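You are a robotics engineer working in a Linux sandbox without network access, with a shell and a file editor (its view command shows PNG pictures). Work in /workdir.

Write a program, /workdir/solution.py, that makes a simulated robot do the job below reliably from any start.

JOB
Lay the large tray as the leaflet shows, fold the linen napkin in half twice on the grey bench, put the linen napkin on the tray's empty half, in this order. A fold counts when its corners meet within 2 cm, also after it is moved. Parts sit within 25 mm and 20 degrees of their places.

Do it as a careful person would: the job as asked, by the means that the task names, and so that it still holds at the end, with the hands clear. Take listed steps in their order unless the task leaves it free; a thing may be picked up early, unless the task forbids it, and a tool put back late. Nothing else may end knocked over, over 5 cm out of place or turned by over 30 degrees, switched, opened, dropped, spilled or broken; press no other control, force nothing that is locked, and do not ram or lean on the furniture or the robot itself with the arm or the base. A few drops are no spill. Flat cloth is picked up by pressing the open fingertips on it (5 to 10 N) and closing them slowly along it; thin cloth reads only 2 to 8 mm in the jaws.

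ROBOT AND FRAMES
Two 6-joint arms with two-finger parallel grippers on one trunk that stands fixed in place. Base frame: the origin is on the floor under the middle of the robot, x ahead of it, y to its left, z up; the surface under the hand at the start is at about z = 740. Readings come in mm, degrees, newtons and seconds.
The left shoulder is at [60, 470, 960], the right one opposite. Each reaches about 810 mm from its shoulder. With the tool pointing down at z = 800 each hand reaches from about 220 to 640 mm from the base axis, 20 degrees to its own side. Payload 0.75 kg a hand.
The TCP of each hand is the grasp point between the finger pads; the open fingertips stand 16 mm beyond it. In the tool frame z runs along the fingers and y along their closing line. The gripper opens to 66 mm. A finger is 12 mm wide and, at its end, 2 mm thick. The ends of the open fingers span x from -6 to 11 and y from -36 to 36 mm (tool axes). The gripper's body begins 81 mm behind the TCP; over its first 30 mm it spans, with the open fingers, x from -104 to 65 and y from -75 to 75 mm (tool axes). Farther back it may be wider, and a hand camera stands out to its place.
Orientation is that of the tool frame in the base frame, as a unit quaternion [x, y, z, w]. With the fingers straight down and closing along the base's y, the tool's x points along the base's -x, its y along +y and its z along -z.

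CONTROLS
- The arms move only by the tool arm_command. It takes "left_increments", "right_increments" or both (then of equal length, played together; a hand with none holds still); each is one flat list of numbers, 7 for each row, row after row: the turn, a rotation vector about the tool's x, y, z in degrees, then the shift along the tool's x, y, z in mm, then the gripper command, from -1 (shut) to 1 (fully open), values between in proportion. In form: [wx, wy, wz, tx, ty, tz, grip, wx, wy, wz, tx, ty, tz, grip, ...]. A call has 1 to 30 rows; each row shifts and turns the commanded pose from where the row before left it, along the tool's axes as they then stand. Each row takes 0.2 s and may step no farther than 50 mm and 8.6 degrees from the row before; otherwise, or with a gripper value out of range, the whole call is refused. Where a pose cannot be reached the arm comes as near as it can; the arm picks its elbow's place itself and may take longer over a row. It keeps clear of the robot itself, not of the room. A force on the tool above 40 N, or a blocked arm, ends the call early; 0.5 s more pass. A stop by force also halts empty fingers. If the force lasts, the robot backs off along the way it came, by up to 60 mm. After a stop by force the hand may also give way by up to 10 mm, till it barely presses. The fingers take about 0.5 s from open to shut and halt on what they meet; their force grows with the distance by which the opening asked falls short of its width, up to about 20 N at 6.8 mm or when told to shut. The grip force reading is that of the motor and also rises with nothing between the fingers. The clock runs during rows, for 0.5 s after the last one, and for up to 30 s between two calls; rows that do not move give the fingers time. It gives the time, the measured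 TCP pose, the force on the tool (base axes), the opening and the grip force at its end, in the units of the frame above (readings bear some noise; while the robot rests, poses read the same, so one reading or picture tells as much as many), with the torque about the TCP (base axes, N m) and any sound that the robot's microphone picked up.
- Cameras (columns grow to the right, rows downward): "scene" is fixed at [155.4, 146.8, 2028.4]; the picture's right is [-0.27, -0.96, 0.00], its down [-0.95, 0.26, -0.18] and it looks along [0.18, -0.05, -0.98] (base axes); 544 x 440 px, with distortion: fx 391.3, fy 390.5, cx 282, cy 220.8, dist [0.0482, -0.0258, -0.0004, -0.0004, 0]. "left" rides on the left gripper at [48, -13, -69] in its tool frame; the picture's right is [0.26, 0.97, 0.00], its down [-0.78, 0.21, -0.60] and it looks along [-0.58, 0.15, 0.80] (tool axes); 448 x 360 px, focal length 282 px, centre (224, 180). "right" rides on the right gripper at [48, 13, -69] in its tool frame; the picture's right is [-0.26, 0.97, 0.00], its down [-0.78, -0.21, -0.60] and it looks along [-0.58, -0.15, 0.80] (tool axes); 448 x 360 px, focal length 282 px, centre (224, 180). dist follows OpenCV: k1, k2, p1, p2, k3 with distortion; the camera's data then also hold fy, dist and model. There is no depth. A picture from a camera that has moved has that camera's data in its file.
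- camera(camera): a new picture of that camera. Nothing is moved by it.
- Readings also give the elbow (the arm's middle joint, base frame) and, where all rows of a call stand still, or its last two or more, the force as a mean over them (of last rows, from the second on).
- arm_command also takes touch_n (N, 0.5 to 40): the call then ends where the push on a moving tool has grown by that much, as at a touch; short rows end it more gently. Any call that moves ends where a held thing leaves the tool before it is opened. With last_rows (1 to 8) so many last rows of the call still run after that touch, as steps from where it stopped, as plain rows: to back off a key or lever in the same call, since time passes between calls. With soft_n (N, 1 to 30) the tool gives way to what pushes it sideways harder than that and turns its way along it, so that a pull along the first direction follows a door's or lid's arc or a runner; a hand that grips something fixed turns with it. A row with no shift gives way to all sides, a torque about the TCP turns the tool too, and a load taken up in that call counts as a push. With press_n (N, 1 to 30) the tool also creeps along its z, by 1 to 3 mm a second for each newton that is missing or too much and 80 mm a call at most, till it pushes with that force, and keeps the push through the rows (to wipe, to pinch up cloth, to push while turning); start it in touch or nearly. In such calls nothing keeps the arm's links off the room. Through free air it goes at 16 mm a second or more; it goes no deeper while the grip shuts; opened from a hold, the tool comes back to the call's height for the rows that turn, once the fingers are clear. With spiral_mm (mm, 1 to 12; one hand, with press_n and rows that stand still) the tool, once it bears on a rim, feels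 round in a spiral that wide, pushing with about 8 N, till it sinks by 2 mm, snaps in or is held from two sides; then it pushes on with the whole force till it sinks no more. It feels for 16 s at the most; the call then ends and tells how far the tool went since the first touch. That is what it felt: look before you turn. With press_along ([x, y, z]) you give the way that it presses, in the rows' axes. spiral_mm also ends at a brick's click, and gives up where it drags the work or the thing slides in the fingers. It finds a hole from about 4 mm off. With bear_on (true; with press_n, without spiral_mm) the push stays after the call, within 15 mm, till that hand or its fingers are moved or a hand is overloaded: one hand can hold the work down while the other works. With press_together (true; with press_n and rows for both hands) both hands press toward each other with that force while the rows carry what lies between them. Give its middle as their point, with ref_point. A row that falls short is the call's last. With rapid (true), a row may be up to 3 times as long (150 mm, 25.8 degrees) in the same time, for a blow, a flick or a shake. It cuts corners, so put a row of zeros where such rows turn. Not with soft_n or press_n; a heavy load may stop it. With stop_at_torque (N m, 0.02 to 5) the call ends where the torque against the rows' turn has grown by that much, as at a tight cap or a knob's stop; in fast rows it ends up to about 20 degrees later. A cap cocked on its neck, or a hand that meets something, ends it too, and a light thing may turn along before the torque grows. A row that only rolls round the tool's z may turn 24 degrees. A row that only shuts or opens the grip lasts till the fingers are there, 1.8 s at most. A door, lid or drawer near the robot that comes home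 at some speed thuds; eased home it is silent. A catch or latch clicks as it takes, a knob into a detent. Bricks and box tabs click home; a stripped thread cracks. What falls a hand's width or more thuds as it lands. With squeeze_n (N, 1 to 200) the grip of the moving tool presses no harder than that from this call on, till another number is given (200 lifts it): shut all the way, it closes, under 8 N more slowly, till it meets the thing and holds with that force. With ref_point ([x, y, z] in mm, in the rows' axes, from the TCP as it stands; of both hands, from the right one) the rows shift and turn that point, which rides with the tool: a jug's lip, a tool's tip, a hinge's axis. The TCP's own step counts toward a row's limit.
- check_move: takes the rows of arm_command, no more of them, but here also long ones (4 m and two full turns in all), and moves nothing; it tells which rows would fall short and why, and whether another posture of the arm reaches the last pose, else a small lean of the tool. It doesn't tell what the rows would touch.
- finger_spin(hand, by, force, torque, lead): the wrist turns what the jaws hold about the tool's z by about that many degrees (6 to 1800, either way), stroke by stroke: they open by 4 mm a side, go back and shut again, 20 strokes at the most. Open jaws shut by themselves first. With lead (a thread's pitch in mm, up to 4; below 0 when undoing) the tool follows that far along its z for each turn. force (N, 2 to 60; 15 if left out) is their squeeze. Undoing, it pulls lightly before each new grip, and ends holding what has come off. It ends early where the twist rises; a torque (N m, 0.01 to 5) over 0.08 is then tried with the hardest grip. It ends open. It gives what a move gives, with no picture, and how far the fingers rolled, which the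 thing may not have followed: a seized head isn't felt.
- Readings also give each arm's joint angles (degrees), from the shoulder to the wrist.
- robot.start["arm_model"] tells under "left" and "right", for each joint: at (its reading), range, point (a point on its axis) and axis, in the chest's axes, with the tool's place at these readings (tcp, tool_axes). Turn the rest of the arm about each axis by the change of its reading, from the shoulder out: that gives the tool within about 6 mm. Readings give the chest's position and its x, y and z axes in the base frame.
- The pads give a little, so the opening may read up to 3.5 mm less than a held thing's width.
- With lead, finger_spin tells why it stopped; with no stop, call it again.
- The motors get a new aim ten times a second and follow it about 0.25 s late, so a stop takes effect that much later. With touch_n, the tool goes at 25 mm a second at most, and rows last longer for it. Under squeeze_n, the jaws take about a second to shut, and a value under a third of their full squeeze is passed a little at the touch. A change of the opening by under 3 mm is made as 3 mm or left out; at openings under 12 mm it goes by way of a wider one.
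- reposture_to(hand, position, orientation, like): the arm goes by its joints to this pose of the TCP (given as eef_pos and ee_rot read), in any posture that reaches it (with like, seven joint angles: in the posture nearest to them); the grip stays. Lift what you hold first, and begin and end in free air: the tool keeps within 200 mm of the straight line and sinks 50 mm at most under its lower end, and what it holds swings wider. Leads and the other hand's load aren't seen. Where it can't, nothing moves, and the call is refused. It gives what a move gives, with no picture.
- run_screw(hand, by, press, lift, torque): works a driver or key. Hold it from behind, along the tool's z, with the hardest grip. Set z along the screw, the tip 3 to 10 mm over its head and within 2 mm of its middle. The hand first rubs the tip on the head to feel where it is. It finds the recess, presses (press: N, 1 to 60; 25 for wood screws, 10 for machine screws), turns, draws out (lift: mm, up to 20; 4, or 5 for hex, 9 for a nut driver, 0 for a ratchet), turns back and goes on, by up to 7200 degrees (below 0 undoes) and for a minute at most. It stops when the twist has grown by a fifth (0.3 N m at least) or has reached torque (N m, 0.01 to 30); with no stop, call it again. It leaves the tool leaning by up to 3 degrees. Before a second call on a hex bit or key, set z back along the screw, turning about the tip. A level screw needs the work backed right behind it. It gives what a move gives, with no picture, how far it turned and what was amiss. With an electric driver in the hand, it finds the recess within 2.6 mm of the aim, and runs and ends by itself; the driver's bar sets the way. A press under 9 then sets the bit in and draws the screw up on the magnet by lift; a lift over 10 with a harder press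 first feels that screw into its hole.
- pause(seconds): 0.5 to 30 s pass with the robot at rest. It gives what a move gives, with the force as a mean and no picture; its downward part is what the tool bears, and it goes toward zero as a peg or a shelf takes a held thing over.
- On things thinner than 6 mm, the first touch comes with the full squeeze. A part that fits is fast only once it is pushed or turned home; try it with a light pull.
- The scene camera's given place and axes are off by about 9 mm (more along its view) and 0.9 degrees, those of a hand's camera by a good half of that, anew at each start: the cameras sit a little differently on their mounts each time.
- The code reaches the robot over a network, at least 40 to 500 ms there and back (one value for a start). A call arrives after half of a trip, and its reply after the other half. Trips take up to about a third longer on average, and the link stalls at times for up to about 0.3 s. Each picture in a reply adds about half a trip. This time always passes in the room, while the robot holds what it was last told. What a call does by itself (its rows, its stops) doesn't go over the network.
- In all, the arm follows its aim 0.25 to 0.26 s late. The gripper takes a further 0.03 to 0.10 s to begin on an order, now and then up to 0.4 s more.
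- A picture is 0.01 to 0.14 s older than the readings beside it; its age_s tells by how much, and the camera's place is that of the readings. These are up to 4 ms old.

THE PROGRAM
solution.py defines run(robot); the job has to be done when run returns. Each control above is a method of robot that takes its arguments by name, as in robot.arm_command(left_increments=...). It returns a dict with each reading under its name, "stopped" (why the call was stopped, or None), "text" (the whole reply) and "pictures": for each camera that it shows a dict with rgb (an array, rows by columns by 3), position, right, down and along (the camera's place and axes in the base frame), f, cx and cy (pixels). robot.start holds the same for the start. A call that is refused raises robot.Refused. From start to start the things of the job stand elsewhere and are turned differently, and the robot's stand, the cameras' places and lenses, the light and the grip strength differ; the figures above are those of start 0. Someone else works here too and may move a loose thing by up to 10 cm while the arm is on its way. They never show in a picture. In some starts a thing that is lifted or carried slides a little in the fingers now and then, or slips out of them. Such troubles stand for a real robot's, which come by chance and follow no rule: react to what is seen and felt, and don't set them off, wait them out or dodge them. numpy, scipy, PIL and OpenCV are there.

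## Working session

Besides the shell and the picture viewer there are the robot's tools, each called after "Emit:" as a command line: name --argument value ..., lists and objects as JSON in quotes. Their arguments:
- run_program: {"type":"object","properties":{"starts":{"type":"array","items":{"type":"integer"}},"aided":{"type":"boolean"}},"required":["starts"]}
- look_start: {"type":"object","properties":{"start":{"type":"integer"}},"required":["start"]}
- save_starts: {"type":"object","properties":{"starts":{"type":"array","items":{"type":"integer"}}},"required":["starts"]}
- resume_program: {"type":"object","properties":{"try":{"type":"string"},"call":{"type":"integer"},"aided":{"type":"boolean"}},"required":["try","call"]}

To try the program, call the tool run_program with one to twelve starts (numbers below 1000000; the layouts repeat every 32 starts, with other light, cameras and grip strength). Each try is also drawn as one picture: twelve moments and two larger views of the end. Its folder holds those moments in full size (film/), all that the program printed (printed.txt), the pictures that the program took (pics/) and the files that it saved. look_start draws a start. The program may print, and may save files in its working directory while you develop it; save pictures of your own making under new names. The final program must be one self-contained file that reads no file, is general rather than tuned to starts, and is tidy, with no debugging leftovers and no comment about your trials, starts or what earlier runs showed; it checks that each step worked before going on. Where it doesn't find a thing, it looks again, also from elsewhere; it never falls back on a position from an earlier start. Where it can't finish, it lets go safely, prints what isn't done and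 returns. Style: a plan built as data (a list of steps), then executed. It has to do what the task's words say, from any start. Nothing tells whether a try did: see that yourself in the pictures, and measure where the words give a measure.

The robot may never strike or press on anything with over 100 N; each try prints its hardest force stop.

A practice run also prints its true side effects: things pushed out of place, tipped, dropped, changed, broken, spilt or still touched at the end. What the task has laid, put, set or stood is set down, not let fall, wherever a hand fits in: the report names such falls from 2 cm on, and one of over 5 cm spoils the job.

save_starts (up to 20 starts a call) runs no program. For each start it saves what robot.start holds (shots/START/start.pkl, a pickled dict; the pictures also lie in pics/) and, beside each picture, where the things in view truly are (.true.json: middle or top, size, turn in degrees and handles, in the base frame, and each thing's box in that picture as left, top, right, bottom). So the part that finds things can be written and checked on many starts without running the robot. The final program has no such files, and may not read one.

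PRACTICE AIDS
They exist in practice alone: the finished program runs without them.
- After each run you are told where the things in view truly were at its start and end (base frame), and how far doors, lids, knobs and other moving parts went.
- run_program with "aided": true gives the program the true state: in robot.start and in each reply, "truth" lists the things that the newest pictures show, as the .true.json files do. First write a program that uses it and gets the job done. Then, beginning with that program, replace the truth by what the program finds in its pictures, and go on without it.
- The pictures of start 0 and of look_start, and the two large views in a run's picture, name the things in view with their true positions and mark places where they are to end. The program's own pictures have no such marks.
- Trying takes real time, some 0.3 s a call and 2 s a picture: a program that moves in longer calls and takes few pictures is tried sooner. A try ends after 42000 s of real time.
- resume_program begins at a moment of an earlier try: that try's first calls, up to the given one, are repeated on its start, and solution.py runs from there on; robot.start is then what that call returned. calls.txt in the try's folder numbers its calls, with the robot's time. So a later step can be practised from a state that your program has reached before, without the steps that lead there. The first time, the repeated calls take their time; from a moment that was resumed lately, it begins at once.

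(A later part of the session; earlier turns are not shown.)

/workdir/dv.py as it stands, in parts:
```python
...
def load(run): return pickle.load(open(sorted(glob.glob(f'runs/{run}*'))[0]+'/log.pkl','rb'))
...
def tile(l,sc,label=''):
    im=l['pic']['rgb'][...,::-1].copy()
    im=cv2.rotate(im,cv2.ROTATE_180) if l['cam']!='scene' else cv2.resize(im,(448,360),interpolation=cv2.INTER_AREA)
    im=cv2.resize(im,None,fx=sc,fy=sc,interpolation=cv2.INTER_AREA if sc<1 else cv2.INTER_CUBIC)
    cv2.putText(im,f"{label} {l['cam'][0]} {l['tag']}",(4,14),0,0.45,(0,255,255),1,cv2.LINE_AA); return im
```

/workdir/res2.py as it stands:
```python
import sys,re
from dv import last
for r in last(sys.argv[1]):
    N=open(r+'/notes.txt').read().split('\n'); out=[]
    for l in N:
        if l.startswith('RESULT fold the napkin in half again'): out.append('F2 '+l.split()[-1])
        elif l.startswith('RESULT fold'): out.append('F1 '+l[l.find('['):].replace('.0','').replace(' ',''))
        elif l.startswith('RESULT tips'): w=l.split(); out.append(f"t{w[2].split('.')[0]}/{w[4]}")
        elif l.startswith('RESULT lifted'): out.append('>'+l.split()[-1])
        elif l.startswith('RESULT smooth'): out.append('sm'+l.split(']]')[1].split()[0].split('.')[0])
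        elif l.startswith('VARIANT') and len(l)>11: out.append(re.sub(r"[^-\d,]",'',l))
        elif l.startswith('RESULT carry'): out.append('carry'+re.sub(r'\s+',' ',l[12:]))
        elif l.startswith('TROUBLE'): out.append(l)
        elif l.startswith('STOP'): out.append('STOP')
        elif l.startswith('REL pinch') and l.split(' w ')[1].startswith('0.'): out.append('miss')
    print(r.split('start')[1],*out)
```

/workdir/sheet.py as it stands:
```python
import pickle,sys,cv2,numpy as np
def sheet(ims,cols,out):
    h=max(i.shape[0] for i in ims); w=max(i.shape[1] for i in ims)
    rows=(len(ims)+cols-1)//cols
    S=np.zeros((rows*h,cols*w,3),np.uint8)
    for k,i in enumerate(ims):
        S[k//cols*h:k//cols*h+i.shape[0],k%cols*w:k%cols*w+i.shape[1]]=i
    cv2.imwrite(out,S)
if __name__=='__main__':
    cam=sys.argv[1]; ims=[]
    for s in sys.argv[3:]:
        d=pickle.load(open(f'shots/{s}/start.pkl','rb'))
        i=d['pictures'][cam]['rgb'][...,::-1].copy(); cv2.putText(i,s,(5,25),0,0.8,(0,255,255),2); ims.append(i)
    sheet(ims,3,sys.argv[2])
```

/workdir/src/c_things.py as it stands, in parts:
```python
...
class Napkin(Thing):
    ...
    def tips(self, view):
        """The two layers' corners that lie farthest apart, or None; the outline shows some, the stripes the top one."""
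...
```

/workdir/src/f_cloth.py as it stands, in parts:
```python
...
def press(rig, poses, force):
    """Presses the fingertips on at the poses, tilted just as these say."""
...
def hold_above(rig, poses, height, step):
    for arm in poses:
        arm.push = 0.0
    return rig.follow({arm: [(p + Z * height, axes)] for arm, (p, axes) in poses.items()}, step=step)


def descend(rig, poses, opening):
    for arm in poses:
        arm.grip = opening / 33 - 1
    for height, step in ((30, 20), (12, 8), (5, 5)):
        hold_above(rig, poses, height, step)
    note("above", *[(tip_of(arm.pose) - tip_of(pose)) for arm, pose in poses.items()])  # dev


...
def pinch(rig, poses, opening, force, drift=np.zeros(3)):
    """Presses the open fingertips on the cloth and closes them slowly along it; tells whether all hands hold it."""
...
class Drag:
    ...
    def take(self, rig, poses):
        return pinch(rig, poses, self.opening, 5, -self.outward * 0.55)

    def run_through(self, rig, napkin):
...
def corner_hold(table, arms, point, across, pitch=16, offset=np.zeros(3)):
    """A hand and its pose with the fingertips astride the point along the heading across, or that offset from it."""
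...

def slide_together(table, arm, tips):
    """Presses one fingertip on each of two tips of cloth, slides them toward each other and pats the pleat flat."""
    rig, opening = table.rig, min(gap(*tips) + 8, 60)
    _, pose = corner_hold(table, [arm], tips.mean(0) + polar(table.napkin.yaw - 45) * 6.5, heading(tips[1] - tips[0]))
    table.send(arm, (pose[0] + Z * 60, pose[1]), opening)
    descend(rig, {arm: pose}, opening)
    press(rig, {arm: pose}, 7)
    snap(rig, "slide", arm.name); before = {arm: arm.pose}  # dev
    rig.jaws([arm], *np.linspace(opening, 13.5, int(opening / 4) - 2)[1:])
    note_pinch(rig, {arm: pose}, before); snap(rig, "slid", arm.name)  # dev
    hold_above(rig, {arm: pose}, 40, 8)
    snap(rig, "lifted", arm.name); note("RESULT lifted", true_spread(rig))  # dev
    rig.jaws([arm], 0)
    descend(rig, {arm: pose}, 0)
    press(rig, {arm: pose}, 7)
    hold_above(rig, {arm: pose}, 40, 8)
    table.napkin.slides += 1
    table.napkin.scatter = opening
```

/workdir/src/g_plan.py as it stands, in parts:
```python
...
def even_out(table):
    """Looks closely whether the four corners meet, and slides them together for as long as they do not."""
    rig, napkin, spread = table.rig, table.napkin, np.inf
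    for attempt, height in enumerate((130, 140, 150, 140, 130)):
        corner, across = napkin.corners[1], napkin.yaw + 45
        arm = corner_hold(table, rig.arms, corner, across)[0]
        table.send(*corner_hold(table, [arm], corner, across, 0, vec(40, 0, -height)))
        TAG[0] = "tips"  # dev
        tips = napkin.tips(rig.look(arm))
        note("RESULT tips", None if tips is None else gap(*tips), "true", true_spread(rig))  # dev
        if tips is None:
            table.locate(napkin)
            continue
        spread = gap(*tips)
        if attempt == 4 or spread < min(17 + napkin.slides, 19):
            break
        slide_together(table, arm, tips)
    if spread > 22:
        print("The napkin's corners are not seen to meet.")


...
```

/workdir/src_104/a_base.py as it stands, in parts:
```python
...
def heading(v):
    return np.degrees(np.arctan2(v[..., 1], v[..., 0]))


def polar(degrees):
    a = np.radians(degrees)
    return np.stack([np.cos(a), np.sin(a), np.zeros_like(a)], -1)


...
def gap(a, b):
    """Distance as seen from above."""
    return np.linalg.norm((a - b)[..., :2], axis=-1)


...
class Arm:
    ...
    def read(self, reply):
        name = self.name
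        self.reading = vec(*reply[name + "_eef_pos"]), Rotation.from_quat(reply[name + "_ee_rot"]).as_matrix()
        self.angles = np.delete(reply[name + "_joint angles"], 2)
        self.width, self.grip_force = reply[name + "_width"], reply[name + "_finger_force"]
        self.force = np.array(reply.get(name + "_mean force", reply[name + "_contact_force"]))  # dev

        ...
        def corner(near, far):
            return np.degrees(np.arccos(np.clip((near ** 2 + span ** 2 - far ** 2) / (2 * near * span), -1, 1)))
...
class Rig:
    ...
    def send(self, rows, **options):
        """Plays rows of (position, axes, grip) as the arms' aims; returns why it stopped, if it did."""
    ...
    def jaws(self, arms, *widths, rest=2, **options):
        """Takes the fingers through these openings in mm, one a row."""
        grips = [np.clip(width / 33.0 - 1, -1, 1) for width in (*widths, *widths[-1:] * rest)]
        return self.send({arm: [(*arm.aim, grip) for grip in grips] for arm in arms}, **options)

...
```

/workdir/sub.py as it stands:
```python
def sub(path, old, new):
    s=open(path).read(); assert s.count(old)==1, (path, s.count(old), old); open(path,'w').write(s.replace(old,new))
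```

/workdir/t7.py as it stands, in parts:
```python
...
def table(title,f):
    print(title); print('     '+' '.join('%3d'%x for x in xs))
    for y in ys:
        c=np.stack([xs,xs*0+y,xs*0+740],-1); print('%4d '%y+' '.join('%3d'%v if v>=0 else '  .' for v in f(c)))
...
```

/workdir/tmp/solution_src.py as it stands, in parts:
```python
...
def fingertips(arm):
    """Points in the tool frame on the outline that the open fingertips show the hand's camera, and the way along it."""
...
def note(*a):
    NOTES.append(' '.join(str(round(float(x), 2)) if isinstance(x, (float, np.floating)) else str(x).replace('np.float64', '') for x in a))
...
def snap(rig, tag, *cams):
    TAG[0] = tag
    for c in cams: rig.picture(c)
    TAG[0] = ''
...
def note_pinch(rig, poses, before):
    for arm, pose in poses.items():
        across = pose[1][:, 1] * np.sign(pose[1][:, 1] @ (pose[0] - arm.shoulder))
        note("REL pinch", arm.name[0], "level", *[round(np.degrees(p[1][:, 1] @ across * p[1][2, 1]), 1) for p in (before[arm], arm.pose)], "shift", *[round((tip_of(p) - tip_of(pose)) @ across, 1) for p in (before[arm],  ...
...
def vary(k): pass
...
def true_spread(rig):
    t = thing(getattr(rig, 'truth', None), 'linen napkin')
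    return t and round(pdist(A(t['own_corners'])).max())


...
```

```bash
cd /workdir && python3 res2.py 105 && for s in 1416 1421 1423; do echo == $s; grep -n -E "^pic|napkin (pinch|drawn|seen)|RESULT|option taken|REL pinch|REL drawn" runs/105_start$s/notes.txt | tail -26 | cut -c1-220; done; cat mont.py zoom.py
```

```text
1416 F1 [4,2,2,4] F2 17 t20/17 >7 t9/8 carry [-10.4 -4. 0. ] -15.78 t12/16
1417 F1 [5,17,17,5] F2 22 t25/22 >17 t16/15 carry [-7.9 0.7 0. ] -20.0 t16/15
1418 F1 [7,5,5,7] F2 15 t8/15 carry [-4. -5.5 0. ] -12.47 t8/13
1419 F1 [5,4,4,5] F2 23 t21/23 >13 t14/15 carry [-2.8 2.6 0. ] -16.33 t22/20 >9 t10/7
1420 F1 [8,6,6,8] F2 10 t6/10 carry [-8. 3.8 0. ] -8.59 t10/9
1421 F1 [6,5,5,6] F2 24 t24/24 >27 t11/18 carry [-7.4 2.6 0. ] -21.83 t11/18
1422 F1 [2,2,2,2] F2 15 t14/15 carry [-7. -3.5 0. ] -18.74 t13/14
1423 STOP F1 [12,3,3,12] F2 27 t28/27 >18 t13/14 carry [-4.1 -5.4 0. ] -7.47 t14/20
1424 F1 [4,5,5,4] F2 14 t9/14 miss carry [-7.9 -6.6 0. ] -10.93 t9/9
1425 F1 [6,2,2,6] F2 17 t16/17 carry [-10.7 -7.7 0. ] -15.5 t17/20 >11 t12/10
1426 F1 [10,9,9,10] F2 15 t10/15 carry [0. 1.5 0. ] -14.95 t13/16
1427 F1 [11,7,7,11] F2 19 t19/19 >13 t13/13 carry [-9. -2.4 0. ] -7.26 t13/9
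== 1416
234:pic 66 right locate tray None
237:pic 67 right locate napkin None
244:  napkin seen [[398, 46, 740], [396, 40, 745], [394, 43, 744], [396, 39, 744]] 764.0 0.18 [[369, -62], [487, -78], [511, 20], [394, 43]]
248:option taken 7.89 -29.12 0.0
249:pic 68 right hover napkin None
251:pic 69 right locate napkin None
258:  napkin seen [[398, 46, 740], [396, 40, 745], [394, 43, 744], [396, 39, 744]] 764.0 0.18 [[369, -62], [487, -78], [511, 20], [394, 43]]
262:option taken 7.97 -29.49 0.0
263:pic 70 right hover napkin None
268:REL pinch r level -2.5 -2.1 shift -0.1 -12.2 z 0.8 F 3 w 1.8 None
269:pic 71 right pinch None
270:  napkin pinch [[397, 42, 742], [395, 37, 754], [393, 39, 755], [395, 34, 752]] 765.0 0.17 [[369, -66], [478, -78], [510, 16], [397, 42]]
271:REL drawn 1.8 None
272:pic 72 right drawn None
273:  napkin drawn [[395, -258, 749], [393, -264, 765], [390, -261, 765], [391, -266, 759]] 771.0 0.17 [[356, -363], [465, -383], [506, -297], [390, -261]]
274:pic 73 right locate napkin None
282:  napkin seen [[395, -258, 749], [393, -264, 764], [390, -260, 764], [391, -266, 759]] 770.0 0.17 [[356, -363], [466, -387], [506, -296], [390, -260]]
283:RESULT carry [-10.4  -4.    0. ] -15.78
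284:RESULT put the napkin on the tray's empty half 458.0 16
287:pic 74 right tips None
288:RESULT tips 12.04 true 16
289:RESULT make the napkin's corners meet on the tray 462.1 16
290:pic 75 right locate sugar sachet None
293:pic 76 right locate tray None
301:RESULT see that the tray is still laid 469.9 
302:pic 77 scene final None
== 1421
246:pic 69 right locate tray None
249:pic 70 right locate napkin None
253:  napkin seen [[390, 40, 740], [390, 39, 758], [390, 49, 743], [390, 39, 742]] 761.0 0.17 [[360, -72], [471, -83], [483, 22], [390, 49]]
257:option taken 6.71 -15.89 0.0
258:pic 71 right hover napkin None
260:pic 72 right locate napkin None
264:  napkin seen [[390, 40, 740], [390, 39, 758], [390, 49, 743], [390, 39, 742]] 761.0 0.17 [[360, -72], [471, -83], [483, 22], [390, 49]]
268:option taken 6.73 -15.76 0.0
269:pic 73 right hover napkin None
273:REL pinch r level -2.5 -2.5 shift -0.2 -14.7 z 0.6 F 5 w 2.1 None
274:pic 74 right pinch None
275:  napkin pinch [[390, 41, 740], [392, 42, 757], [392, 52, 744], [391, 41, 742]] 759.0 0.16 [[359, -69], [459, -83], [484, 20], [392, 52]]
276:REL drawn 2.1 None
277:pic 75 right drawn None
278:  napkin drawn [[408, -306, 748], [410, -307, 766], [412, -296, 752], [410, -308, 750]] 768.0 0.16 [[366, -413], [464, -437], [500, -337], [412, -296]]
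279:pic 76 right locate napkin None
284:  napkin seen [[408, -307, 748], [411, -306, 766], [412, -296, 752], [410, -308, 750]] 767.0 0.17 [[366, -413], [472, -436], [500, -336], [412, -296]]
285:RESULT carry [-7.4  2.6  0. ] -21.83
286:RESULT put the napkin on the tray's empty half 506.0 18
289:pic 77 right tips None
290:RESULT tips 11.01 true 18
291:RESULT make the napkin's corners meet on the tray 510.0 18
292:pic 78 right locate sugar sachet None
295:pic 79 right locate tray None
303:RESULT see that the tray is still laid 518.0 
304:pic 80 scene final None
== 1423
270:pic 77 right locate tray None
273:pic 78 right locate napkin None
277:  napkin seen [[389, 38, 740], [389, 34, 753], [387, 41, 753], [382, 33, 747]] 766.0 0.18 [[387, 41], [397, -72], [513, -49], [505, 56]]
281:option taken 7.32 -34.88 0.0
282:pic 79 right hover napkin None
284:pic 80 right locate napkin None
288:  napkin seen [[389, 38, 740], [389, 34, 753], [387, 41, 753], [382, 33, 747]] 766.0 0.18 [[387, 41], [397, -72], [513, -49], [505, 56]]
292:option taken 7.23 -34.22 0.0
293:pic 81 right hover napkin None
297:REL pinch r level -2.7 -2.1 shift 0.5 -10.7 z 0.9 F 6 w 2.2 None
298:pic 82 right pinch None
299:  napkin pinch [[396, 36, 740], [395, 31, 755], [395, 39, 756], [389, 31, 749]] 766.0 0.17 [[395, 39], [407, -76], [491, -59], [512, 52]]
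300:REL drawn 2.2 None
301:pic 83 right drawn None
302:  napkin drawn [[392, -172, 748], [389, -177, 765], [391, -171, 768], [384, -174, 760]] 776.0 0.17 [[382, -283], [468, -279], [510, -179], [384, -174]]
303:pic 84 right locate napkin None
307:  napkin seen [[391, -171, 748], [389, -176, 765], [391, -170, 768], [383, -174, 760]] 774.0 0.17 [[381, -283], [483, -276], [510, -177], [383, -174]]
308:RESULT carry [-4.1 -5.4  0. ] -7.47
309:RESULT put the napkin on the tray's empty half 516.2 20
312:pic 85 right tips None
313:RESULT tips 14.5 true 20
314:RESULT make the napkin's corners meet on the tray 520.0 20
315:pic 86 right locate sugar sachet None
318:pic 87 right locate tray None
326:RESULT see that the tray is still laid 527.4 
327:pic 88 scene final None
import sys,cv2,numpy as np,glob
run,cols,sc=sys.argv[1],int(sys.argv[2]),float(sys.argv[3]); ims=[]
for a in sys.argv[4:]:
    s,k=a.split(':'); f=glob.glob(f'runs/{run}_start{s}/pics/{int(k):03d}_*.png')[0]; im=cv2.resize(cv2.imread(f),(int(448*sc),int(360*sc)),interpolation=cv2.INTER_CUBIC if sc>1 else cv2.INTER_AREA)
    cv2.putText(im,a,(4,14),0,0.5,(0,255,255),1); ims.append(im)
while len(ims)%cols: ims.append(ims[0]*0)
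cv2.imwrite('tmp/a.png',np.vstack([np.hstack(ims[i:i+cols]) for i in range(0,len(ims),cols)]))
import sys,cv2,numpy as np,glob
cols=int(sys.argv[1]); ims=[]
for a in sys.argv[2:]:
    run,s,k=a.split(':'); f=glob.glob(f'runs/{run}_start{s}/pics/{int(k):03d}_*.png')[0]
    im=cv2.imread(f); h=cv2.cvtColor(im,cv2.COLOR_BGR2HSV)
    im=cv2.resize(im[70:210,140:300],None,fx=2.2,fy=2.2,interpolation=cv2.INTER_CUBIC)
    cv2.putText(im,a,(4,14),0,0.5,(0,255,255),1); ims.append(im)
while len(ims)%cols: ims.append(ims[0]*0)
cv2.imwrite('tmp/a.png',np.vstack([np.hstack(ims[i:i+cols]) for i in range(0,len(ims),cols)]))
```

```bash
cd /workdir && grep -n STOP runs/105_start1423/notes.txt; grep -n -B3 -A12 "^STOP" runs/105_start1423/notes.txt | cut -c1-200 | head -40; for s in 1421 1423 1425 1419; do echo == $s; grep -n -E "^pic.*(tips|slid|lifted)|RESULT (tips|lifted)" runs/105_start$s/notes.txt | cut -c1-120; done; grep -n "REL pinch" runs/105_start14*/notes.txt | awk '{print $1,$NF,$(NF-1)}' | tr '\n' ';' | cut -c1-100; grep -h "REL drawn" runs/105_start14*/notes.txt | tr '\n' ';'
```

```text
78:STOP 132.5 stopped in row 12 (right hand): the held thing left the tool; the commanded pose is now the measured one [('right', [436.0, -113.0, 799.0], [0.0, 0.0, 0.0])]
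75-arrived saucer [-0.3 -1.8 -0.6]
76-pic 25 right shut None
77-shut r t=126.8 pos [429.  -47.2 768.6] lag [-3.  -1.3 -8.5] [-0.6  0.5  0.2] F [-7.5 -6.1  5.5] w 7.0 g 33.3 stop None
78:STOP 132.5 stopped in row 12 (right hand): the held thing left the tool; the commanded pose is now the measured one [('right', [436.0, -113.0, 799.0], [0.0, 0.0, 0.0])]
79-pic 26 right over None
80-over r t=132.5 pos [ 435.8 -113.3  799.3] lag [-0.1 -1.3 -5.9] [-0.2  0.6  0. ] F [0.5 0.  0.2] w 0.0 g 25.8 stop stopped in row 12 (right hand): the held thing left the tool; the commanded pose is
81-pic 27 right locate saucer None
82-see saucer 0.48 [409.5 -23.3 740. ] 0.0
83-ERR saucer [-0.5  1.7  0. ] 
84-bring saucer [409.5 -23.3 740. ] 0.0 goal [ 478.4 -401.6  748. ] off 384.57 0.0
85-passing 8.17 8.17 0.0 0.0
86-plan saucer right [ 478.4 -401.6  748. ] 0 ease 8.17 tool [-0.17, 0.65, -0.74] [-0.17, 0.65, -0.74]
87-pic 28 right hover saucer None
88-hover saucer 0.47 [-1.9  1.9  0. ]
89-arrived saucer [ 0.7  0.5 -1.2]
90-pic 29 right shut None
== 1421
228:pic 64 left tips None
229:RESULT tips 24.86 true 24
233:pic 65 left slide None
235:pic 66 left slid None
236:pic 67 left lifted None
237:RESULT lifted 27
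243:pic 68 left tips None
244:RESULT tips 11.7 true 18
289:pic 77 right tips None
290:RESULT tips 11.01 true 18
== 1423
253:pic 72 left tips None
254:RESULT tips 28.89 true 27
258:pic 73 left slide None
260:pic 74 left slid None
261:pic 75 left lifted None
262:RESULT lifted 18
267:pic 76 left tips None
268:RESULT tips 13.09 true 14
312:pic 85 right tips None
313:RESULT tips 14.5 true 20
== 1425
268:pic 73 left tips None
269:RESULT tips 16.38 true 17
304:pic 80 right tips None
305:RESULT tips 17.27 true 20
309:pic 81 right slide None
311:pic 82 right slid None
312:pic 83 right lifted None
313:RESULT lifted 11
318:pic 84 right tips None
319:RESULT tips 12.02 true 10
== 1419
231:pic 66 left tips None
232:RESULT tips 21.69 true 23
236:pic 67 left slide None
238:pic 68 left slid None
239:pic 69 left lifted None
240:RESULT lifted 13
245:pic 70 left tips None
246:RESULT tips 14.21 true 15
279:pic 77 right tips None
280:RESULT tips 22.14 true 20
284:pic 78 right slide None
286:pic 79 right slid None
287:pic 80 right lifted None
288:RESULT lifted 9
293:pic 81 right tips None
294:RESULT tips 10.31 true 7
runs/105_start1416/notes.txt:160:REL None 1.8;runs/105_start1416/notes.txt:161:REL None 1.8;runs/105
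REL drawn 1.8 None;REL drawn 1.8 None;REL drawn 1.9 None;REL drawn 2.0 None;REL drawn 1.7 None;REL drawn 2.1 None;REL drawn 1.9 None;REL drawn 2.2 None;REL drawn 1.8 None;REL drawn 1.8 None;REL drawn 1.5 None;REL drawn 2.0 None;
```

```bash
cd /workdir && python3 mont.py 105 4 0.9 1421:64 1421:65 1421:66 1421:68 1421:77 1423:72 1423:76 1423:85 1416:71 1416:72 1416:74 1425:80; for s in 1419 1425; do echo == $s; grep -n -E "napkin (pinch|drawn|seen)|REL pinch" runs/105_start$s/notes.txt | tail -7| cut -c1-130; done
```

```text
== 1419
237:REL pinch l level -0.1 -0.0 shift -0.5 1.5 z 0.7 F 9 w 12.8 None
255:  napkin seen [[369, 42, 747], [376, 45, 745], [369, 45, 746], [364, 37, 750]] 760.0 0.19 [[369, 45], [364, -67], [485, -68], 
264:REL pinch r level -2.6 -2.7 shift 0.2 -12.0 z -0.1 F 5 w 2.2 None
266:  napkin pinch [[371, 40, 748], [377, 43, 746], [371, 44, 747], [366, 35, 750]] 760.0 0.17 [[371, 44], [366, -68], [466, -72],
269:  napkin drawn [[345, -205, 752], [356, -202, 749], [349, -201, 750], [339, -209, 755]] 766.0 0.18 [[320, -313], [423, -328], 
274:  napkin seen [[345, -205, 752], [356, -201, 748], [349, -200, 749], [339, -208, 755]] 766.0 0.19 [[320, -314], [422, -333], [
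285:REL pinch r level -0.1 0.1 shift -0.8 -0.0 z 8.8 F 7 w 13.0 None
== 1425
264:  napkin seen [[413, 114, 740], [416, 109, 751], [410, 112, 751], [402, 107, 741]] 762.0 0.18 [[360, -1], [471, -35], [500, 66
278:  napkin seen [[413, 114, 740], [416, 109, 751], [410, 112, 751], [402, 107, 741]] 762.0 0.18 [[360, -1], [471, -35], [500, 66
289:REL pinch r level -2.4 -1.7 shift 0.9 -9.4 z 1.0 F 6 w 1.8 None
291:  napkin pinch [[413, 113, 740], [420, 108, 751], [412, 111, 750], [403, 105, 744]] 761.0 0.18 [[367, -2], [471, -31], [508, 6
294:  napkin drawn [[395, -206, 748], [405, -209, 760], [395, -208, 761], [387, -215, 753]] 767.0 0.17 [[364, -322], [474, -340], 
299:  napkin seen [[395, -206, 748], [405, -209, 760], [396, -208, 761], [387, -215, 753]] 768.0 0.18 [[366, -325], [474, -341], [
310:REL pinch r level 0.1 0.2 shift 1.3 2.2 z 9.2 F 9 w 12.2 NoneTraceback (most recent call last):
  File "/workdir/mont.py", line 4, in <module>
    s,k=a.split(':'); f=glob.glob(f'runs/{run}_start{s}/pics/{int(k):03d}_*.png')[0]; im=cv2.resize(cv2.imread(f),(int(448*sc),int(360*sc)),interpolation=cv2.INTER_CUBIC if sc>1 else cv2.INTER_AREA)
                        ~~~~~~~~~~~~~~~~~~~~~~~~~~~~~~~~~~~~~~~~~~~~~~~~~~~~~~~~~^^^
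IndexError: list index out of range
```

View /workdir/tmp/a.png

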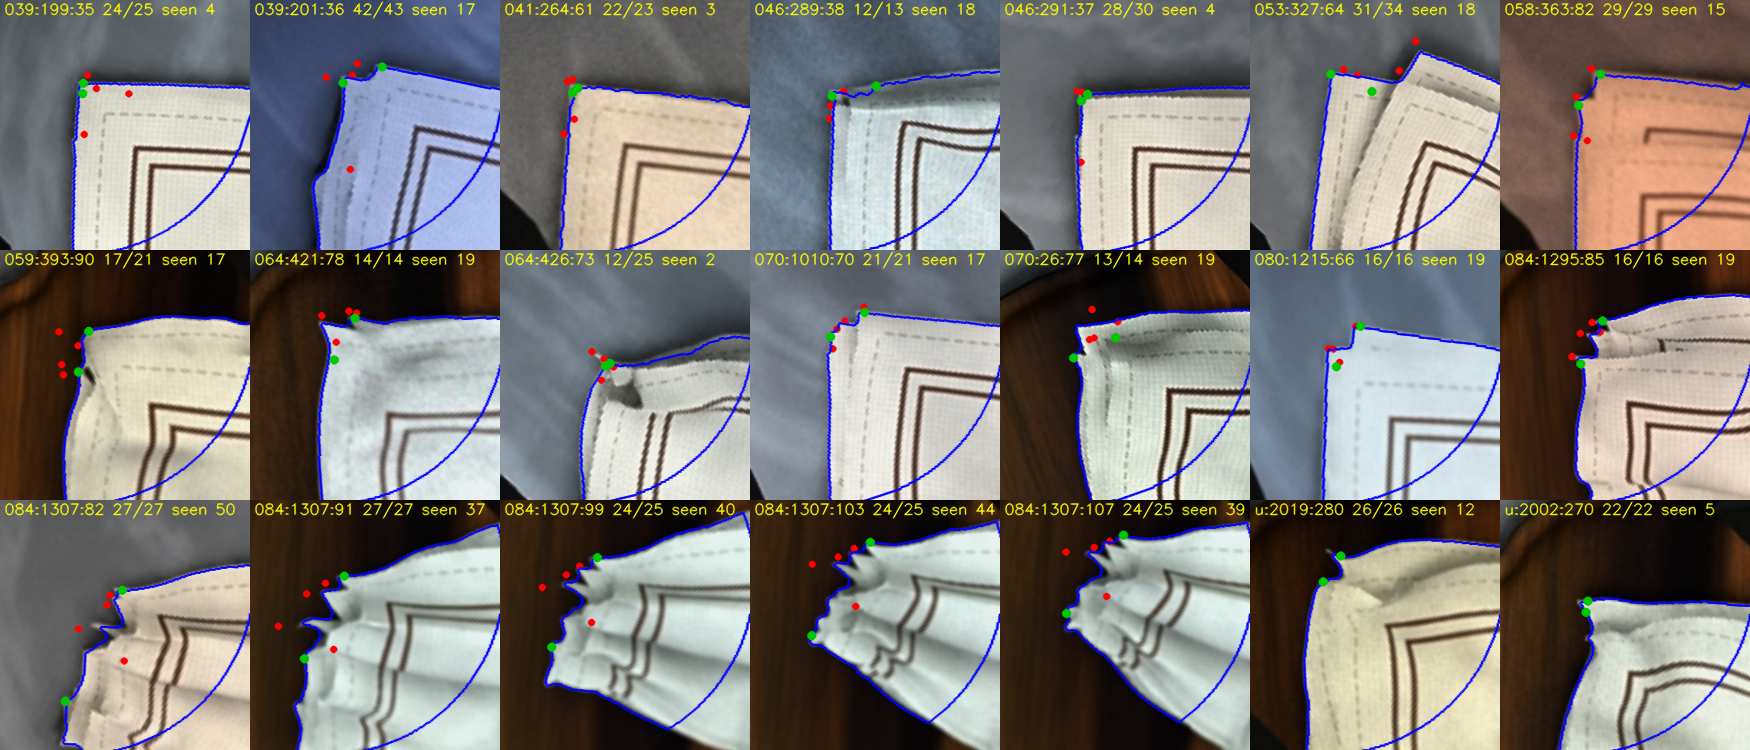

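```bash
cd /workdir && ls runs/105_start1421/pics | head -3; ls runs/105_start1421/pics | wc -l; cat > m2.py <<'E'
from dv import *
run,cols=sys.argv[1],int(sys.argv[2]); ims=[]; cache={}
for a in sys.argv[3:]:
    s,k=a.split(':')
    if s not in cache: cache[s]=pickle.load(open(f'runs/{run}_start{s}/log.pkl','rb'))
    ims.append(tile(cache[s][int(k)],0.95,a))
sheet(ims,cols,'tmp/a.png')
E
python3 m2.py 105 4 1421:64 1421:65 1421:66 1421:68 1421:77 1423:72 1423:76 1423:85 1416:71 1416:72 1416:74 1425:80
```

```text
000_left.json
000_left.png
000_right.json
168
```

View /workdir/tmp/a.png

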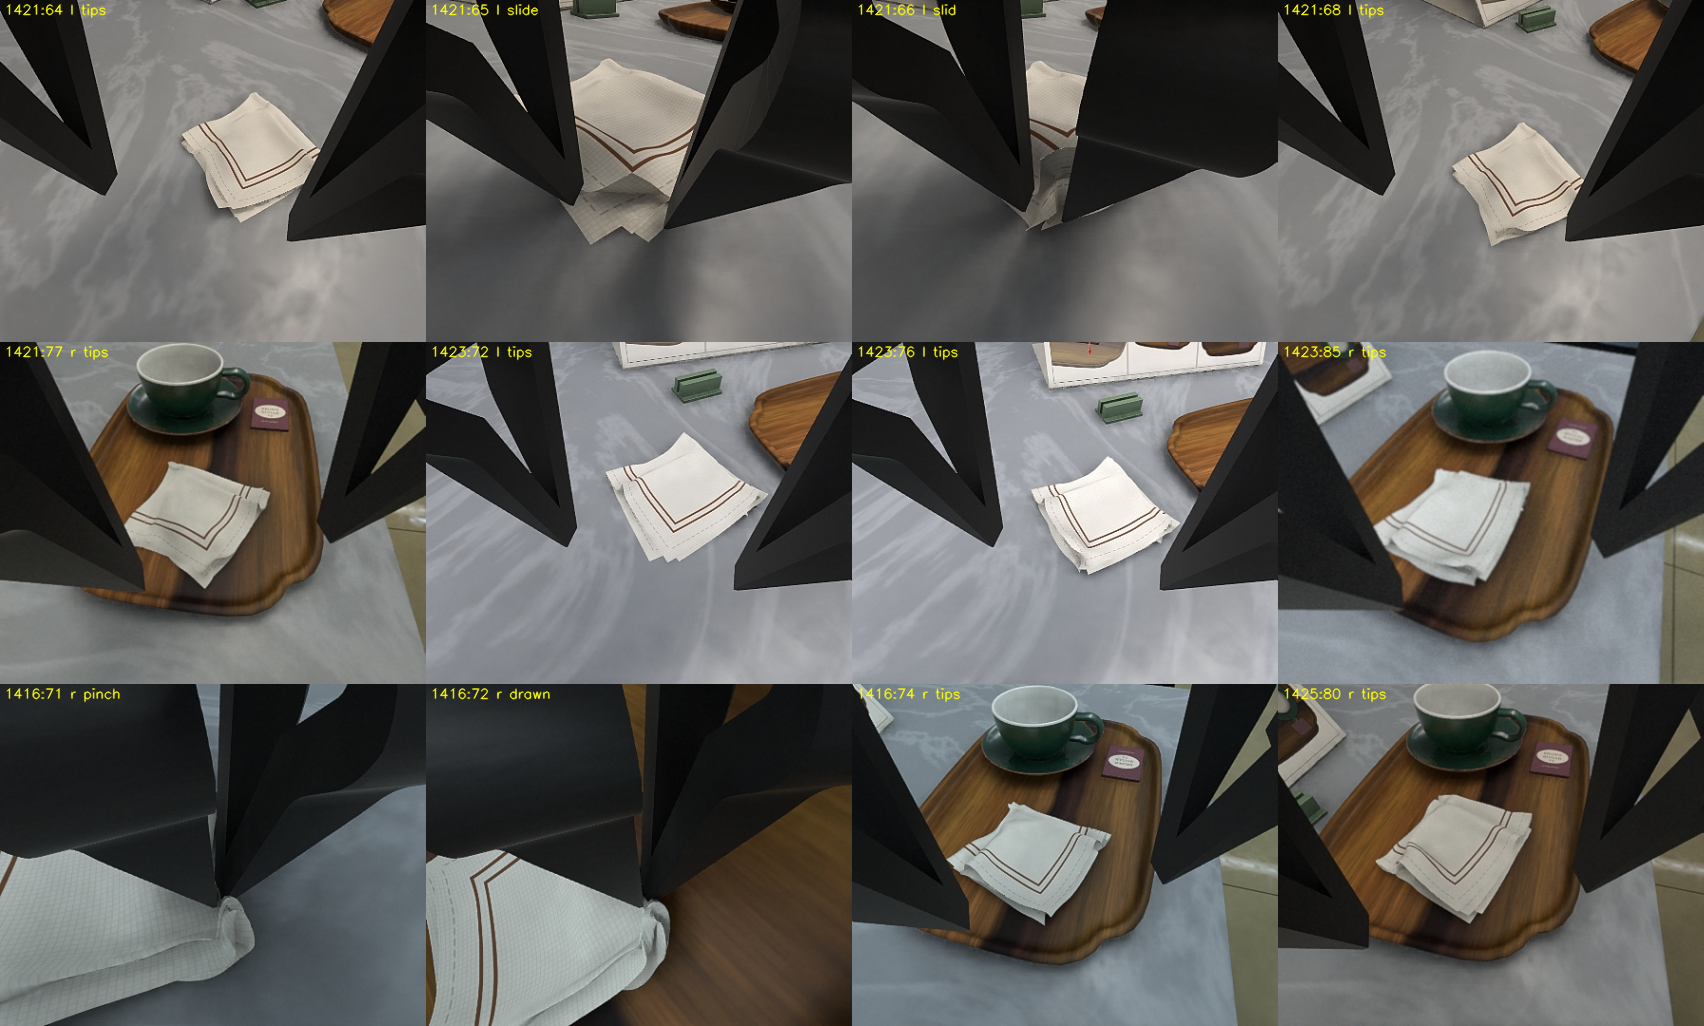

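```bash
cd /workdir && grep -n -E "^pic|napkin (pinch|drawn|seen)|RESULT|option|REL pinch|REL drawn|as seen|^corners" runs/105_start1424/notes.txt | tail -42 | head -32 | cut -c1-200; grep -h "as seen" runs/105_start14*/notes.txt | cut -c1-60 | tr '\n' ';'; sed -n 1,232p src/d_table.py | grep -n -A22 "def send"
```

```text
240:RESULT tips 9.62 true 14
241:RESULT make the napkin's corners meet 497.1 14
242:pic 69 right locate tray None
245:pic 70 right locate napkin None
247:corners [[507.1, 114.2], [390.7, 152.7], [357.8, 47.3], [481.3, 12.8]] [20 20 19 11]
249:  napkin seen [[389, 144, 740], [389, 144, 745], [391, 152, 742], [388, 138, 741]] 761.0 0.19 [[356, 38], [472, 11], [504, 107], [391, 152]]
250:option 0 10.03 90.0 32.0 -16.0 30.0 0.0 -31.19
251:option -20 9.53 90.0 32.0 -24.0 30.0 0.0 -43.74
252:option 20 6.81 90.0 32.0 8.0 30.0 0.0 -19.53
253:option taken 10.03 -31.19 0.0
254:pic 71 right hover napkin None
255:as seen [0.7 1.5 0. ] 19 26
259:REL pinch r level -2.4 -2.3 shift 1.3 -12.5 z 2.3 F 4 w 0.0 None
260:pic 72 right pinch None
261:  napkin pinch [[392, 143, 740], [395, 142, 744], [394, 149, 743], [391, 137, 741]] 765.0 0.18 [[360, 36], [472, 8], [508, 101], [394, 149]]
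262:pic 73 right locate napkin None
264:corners [[512.4, 108.4], [393.2, 150.7], [361.5, 46.7], [459.5, 14.3]] [20 20 20 16]
266:  napkin seen [[392, 143, 740], [394, 143, 744], [394, 150, 743], [391, 137, 741]] 764.0 0.18 [[359, 36], [474, 7], [508, 102], [394, 150]]
267:option 0 8.22 90.0 24.0 -8.0 30.0 0.0 -32.02
268:option -20 7.87 90.0 24.0 8.0 10.0 0.0 -46.04
269:option 20 10.91 90.0 24.0 8.0 30.0 0.0 -18.59
270:option taken 8.22 -32.02 0.0
271:pic 74 right hover napkin None
272:as seen [-0.9  0.7  0. ] 21 22
275:REL pinch r level -2.7 -2.6 shift -0.3 -9.6 z 2.7 F 3 w 1.8 None
276:pic 75 right pinch None
277:  napkin pinch [[383, 127, 740], [382, 128, 748], [385, 136, 742], [383, 120, 741]] 762.0 0.17 [[367, 18], [448, 13], [499, 109], [385, 136]]
278:REL drawn 1.8 None
279:pic 76 right drawn None
280:  napkin drawn [[332, -170, 749], [339, -176, 755], [337, -169, 751], [334, -177, 749]] 772.0 0.16 [[331, -286], [422, -277], [457, -190], [332, -170]]
281:pic 77 right locate napkin None
283:corners [[459.2, -181.4], [332.6, -166.5], [330.9, -285.3], [411.3, -282.8]] [18 19 19 15]
as seen [ 0.  -0.7  0. ] 45 61;as seen [ 0.6 -0.3  0. ] 34 61;as seen [-1.2 -0.7  0. ] 13 45;as seen [ 1.9 -1.4  0. ] 33 45;as seen [-4.9  2.6  0. ] 7 24;as seen [-5.1  3.3  0. ] 8 24;as seen [-0.3  0.   0. ] 43 59;as seen [-0.8  0.1  0. ] 33 59;as seen [-2.9  3.5  0. ] 25 44;as seen [-2.3 -2.6  0. ] 38 44;as seen [-3.4 -3.5  0. ] 19 22;as seen [-0.2 -0.2  0. ] 37 58;as seen [ 0.4 -0.1  0. ] 35 58;as seen [0.3 2.5 0. ] 22 47;as seen [1.1 0.1 0. ] 40 47;as seen [-2.2  2.   0. ] 13 25;as seen [-0.1  0.6  0. ] 39 58;as seen [-0.6 -0.3  0. ] 35 58;as seen [0.1 1.2 0. ] 13 45;as seen [-2.1 -1.6  0. ] 31 45;as seen [-4.6 -4.6  0. ] 11 23;as seen [0.  0.3 0. ] 41 63;as seen [1.  0.5 0. ] 33 63;as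 seen [-1.9  1.8  0. ] 21 45;as seen [2.4 1.5 0. ] 28 45;as seen [-3.  -1.8  0. ] 20 24;as seen [-0.3  0.1  0. ] 42 61;as seen [0.7 0.  0. ] 33 61;as seen [-1.6  2.7  0. ] 19 45;as seen [3.  0.2 0. ] 34 45;as seen [-4.5  1.3  0. ] 3 23;as seen [-4.8  1.4  0. ] 2 24;as seen [ 0.2 -0.   0. ] 39 59;as seen [-0.3  0.8  0. ] 39 59;as seen [-0.4 -0.1  0. ] 22 46;as seen [-0.2  1.1  0. ] 39 46;as seen [-7.2  1.   0. ] 17 25;as seen [-7.   0.5  0. ] 19 25;as seen [0.7 0.2 0. ] 36 56;as seen [-0.1  0.7  0. ] 33 56;as seen [-0.4  1.   0. ] 18 45;as seen [-0.6  0.7  0. ] 37 45;as seen [-3.9  9.5  0. ] 15 22;as seen [-1.9 -2.4  0. ] 14 22;as seen [ 0.6 -0.3  0. ] 45 63;as seen [ 0.1 -0.1  0. ] 40 63;as seen [-0.3  0.6  0. ] 25 45;as seen [ 1.  -1.2  0. ] 37 45;as seen [0.7 1.5 0. ] 19 26;as seen [-0.9  0.7  0. ] 21 22;as seen [ 0.1 -0.1  0. ] 38 59;as seen [ 0.4 -0.5  0. ] 32 59;as seen [-0.3  0.3  0. ] 19 45;as seen [ 0.6 -0.1  0. ] 35 45;as seen [1.6 3.3 0. ] 13 25;as seen [0.2 0.1 0. ] 36 59;as seen [-1.   1.2  0. ] 32 59;as seen [0.1 2.  0. ] 19 46;as seen [-0.9  1.2  0. ] 38 46;as seen [-2.1  2.   0. ] 21 28;as seen [-0.2 -0.1  0. ] 45 66;as seen [ 0.1 -0.4  0. ] 41 66;as seen [1.2 2.  0. ] 15 46;as seen [ 1.1 -0.7  0. ] 35 46;as seen [-0.  -0.5  0. ] 6 22;as seen [-0.  -0.7  0. ] 6 22;65:    def send(self, arm, pose, opening=66):
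66-        """Takes one hand to a pose in free air, with the other one out of its way."""
67-        self.park(self.rig.other(arm))
68-        arm.grip = opening / 33 - 1
69-        for _ in range(2):
70-            stopped = self.rig.travel({arm: pose}, self.blocks(), rest=3)
71-            if not stopped or "out of reach" in stopped:
72-                return
73-            self.rig.move(arm, arm.pose[0] + Z * 40)
74-        raise Trouble(f"the {arm.name} hand met something on its way")
75-
76-    def look_at(self, point, distance, swing, pitch):
77-        """A view of the point from the hand that is to work there."""
78-        arm = self.rig.right if gap(point, self.rig.right.shoulder) < 700 or point[1] < 0 else self.rig.left
79-        self.send(arm, viewpoint(arm, point, self.blocks(), distance, swing, pitch))
80-        return self.rig.look(arm)
81-
82-    def overview(self):
83-        self.park(*self.rig.arms)
84-        return self.rig.look()
85-
86-    def see(self, thing, view, around, reach):
87-        return thing.see(view, around, reach, lambda point: self.level(thing, point))
```

```bash
cd /workdir && python3 - <<'E'
from sub import sub
sub('src/f_cloth.py','''        return pinch(rig, poses, self.opening, 5, -self.outward * 0.55)
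''','''        """After a pinch that comes up empty, the next one takes in more of the corner."""
        if pinch(rig, poses, self.opening, 5, -self.outward * 0.55):
            return True
        self.opening, self.depth = self.opening + 4, self.depth + 4
        return False
''')
s=open('src/f_cloth.py').read()
i=s.index('def slide_together')
s=s[:i]+'''def reach_tips(table, arm, tips, across, opening):
    """Takes the hand over the napkin's open corner; returns its pose for pressing on the tips there."""
    _, pose = corner_hold(table, [arm], tips.mean(0) + polar(table.napkin.yaw - 45) * 6.5, across)
    table.send(arm, (pose[0] + Z * 60, pose[1]), opening)
    return {arm: pose}


def pat(rig, poses):
    """Presses a pleat flat with the shut fingertips."""
    rig.jaws(poses, 0)
    descend(rig, poses, 0)
    press(rig, poses, 7)
    hold_above(rig, poses, 40, 8)


def slide_together(table, arm, tips):
    """Presses one fingertip on each of two tips of cloth, slides them toward each other and pats the pleat flat."""
    rig, opening = table.rig, min(gap(*tips) + 8, 60)
    poses = reach_tips(table, arm, tips, heading(tips[1] - tips[0]), opening)
    descend(rig, poses, opening)
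    press(rig, poses, 7)
    snap(rig, "slide", arm.name); before = {arm: arm.pose}  # dev
    rig.jaws(poses, *np.linspace(opening, 13.5, int(opening / 4) - 2)[1:])
    note_pinch(rig, poses, before); snap(rig, "slid", arm.name)  # dev
    hold_above(rig, poses, 40, 8)
    snap(rig, "lifted", arm.name); note("RESULT lifted", true_spread(rig))  # dev
    pat(rig, poses)
    table.napkin.slides += 1
    table.napkin.scatter = opening
'''
open('src/f_cloth.py','w').write(s)
sub('src/g_plan.py','''    """Looks closely whether the four corners meet, and slides them together for as long as they do not."""
    rig, napkin, spread = table.rig, table.napkin, np.inf
''','''    """Looks closely whether the four corners meet, and slides them together for as long as they do not.

    A pleat left from an earlier slide rises while the napkin is drawn along, so it is patted flat once more."""
    rig, napkin, spread, flat = table.rig, table.napkin, np.inf, not table.napkin.slides
    flat = flat and not (VARIANT.get("pat") and gap(napkin.centre, table.tray.centre) < 150)  # dev
''')
sub('src/g_plan.py','''        if attempt == 4 or spread < min(17 + napkin.slides, 19):
            break
        slide_together(table, arm, tips)
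''','''        meet = spread < min(17 + napkin.slides, 19)
        if attempt == 4 or (meet and flat):
            break
        if meet:
            pat(rig, reach_tips(table, arm, tips, across, 0))
            note("RESULT lifted pat")  # dev
        else:
            slide_together(table, arm, tips)
        flat = True
''')
open('exp_pat.py','w').write('''def vary(k): VARIANT.update(pat=1)
''')
E
grep -n -A8 "def jaws" src/a_base.py; ./mk.sh exp_pat.py; awk 'length>120' src/[a-eg]*.py src/f_cloth.py | grep -v '# dev$'
```

```text
366:    def jaws(self, arms, *widths, rest=2, **options):
367-        """Takes the fingers through these openings in mm, one a row."""
368-        grips = [np.clip(width / 33.0 - 1, -1, 1) for width in (*widths, *widths[-1:] * rest)]
369-        return self.send({arm: [(*arm.aim, grip) for grip in grips] for arm in arms}, **options)
370-
371-    def picture(self, name):
372-        return View(self.robot.camera(camera=name)["pictures"][name])
373-
374-    def look(self, arm=None):
```

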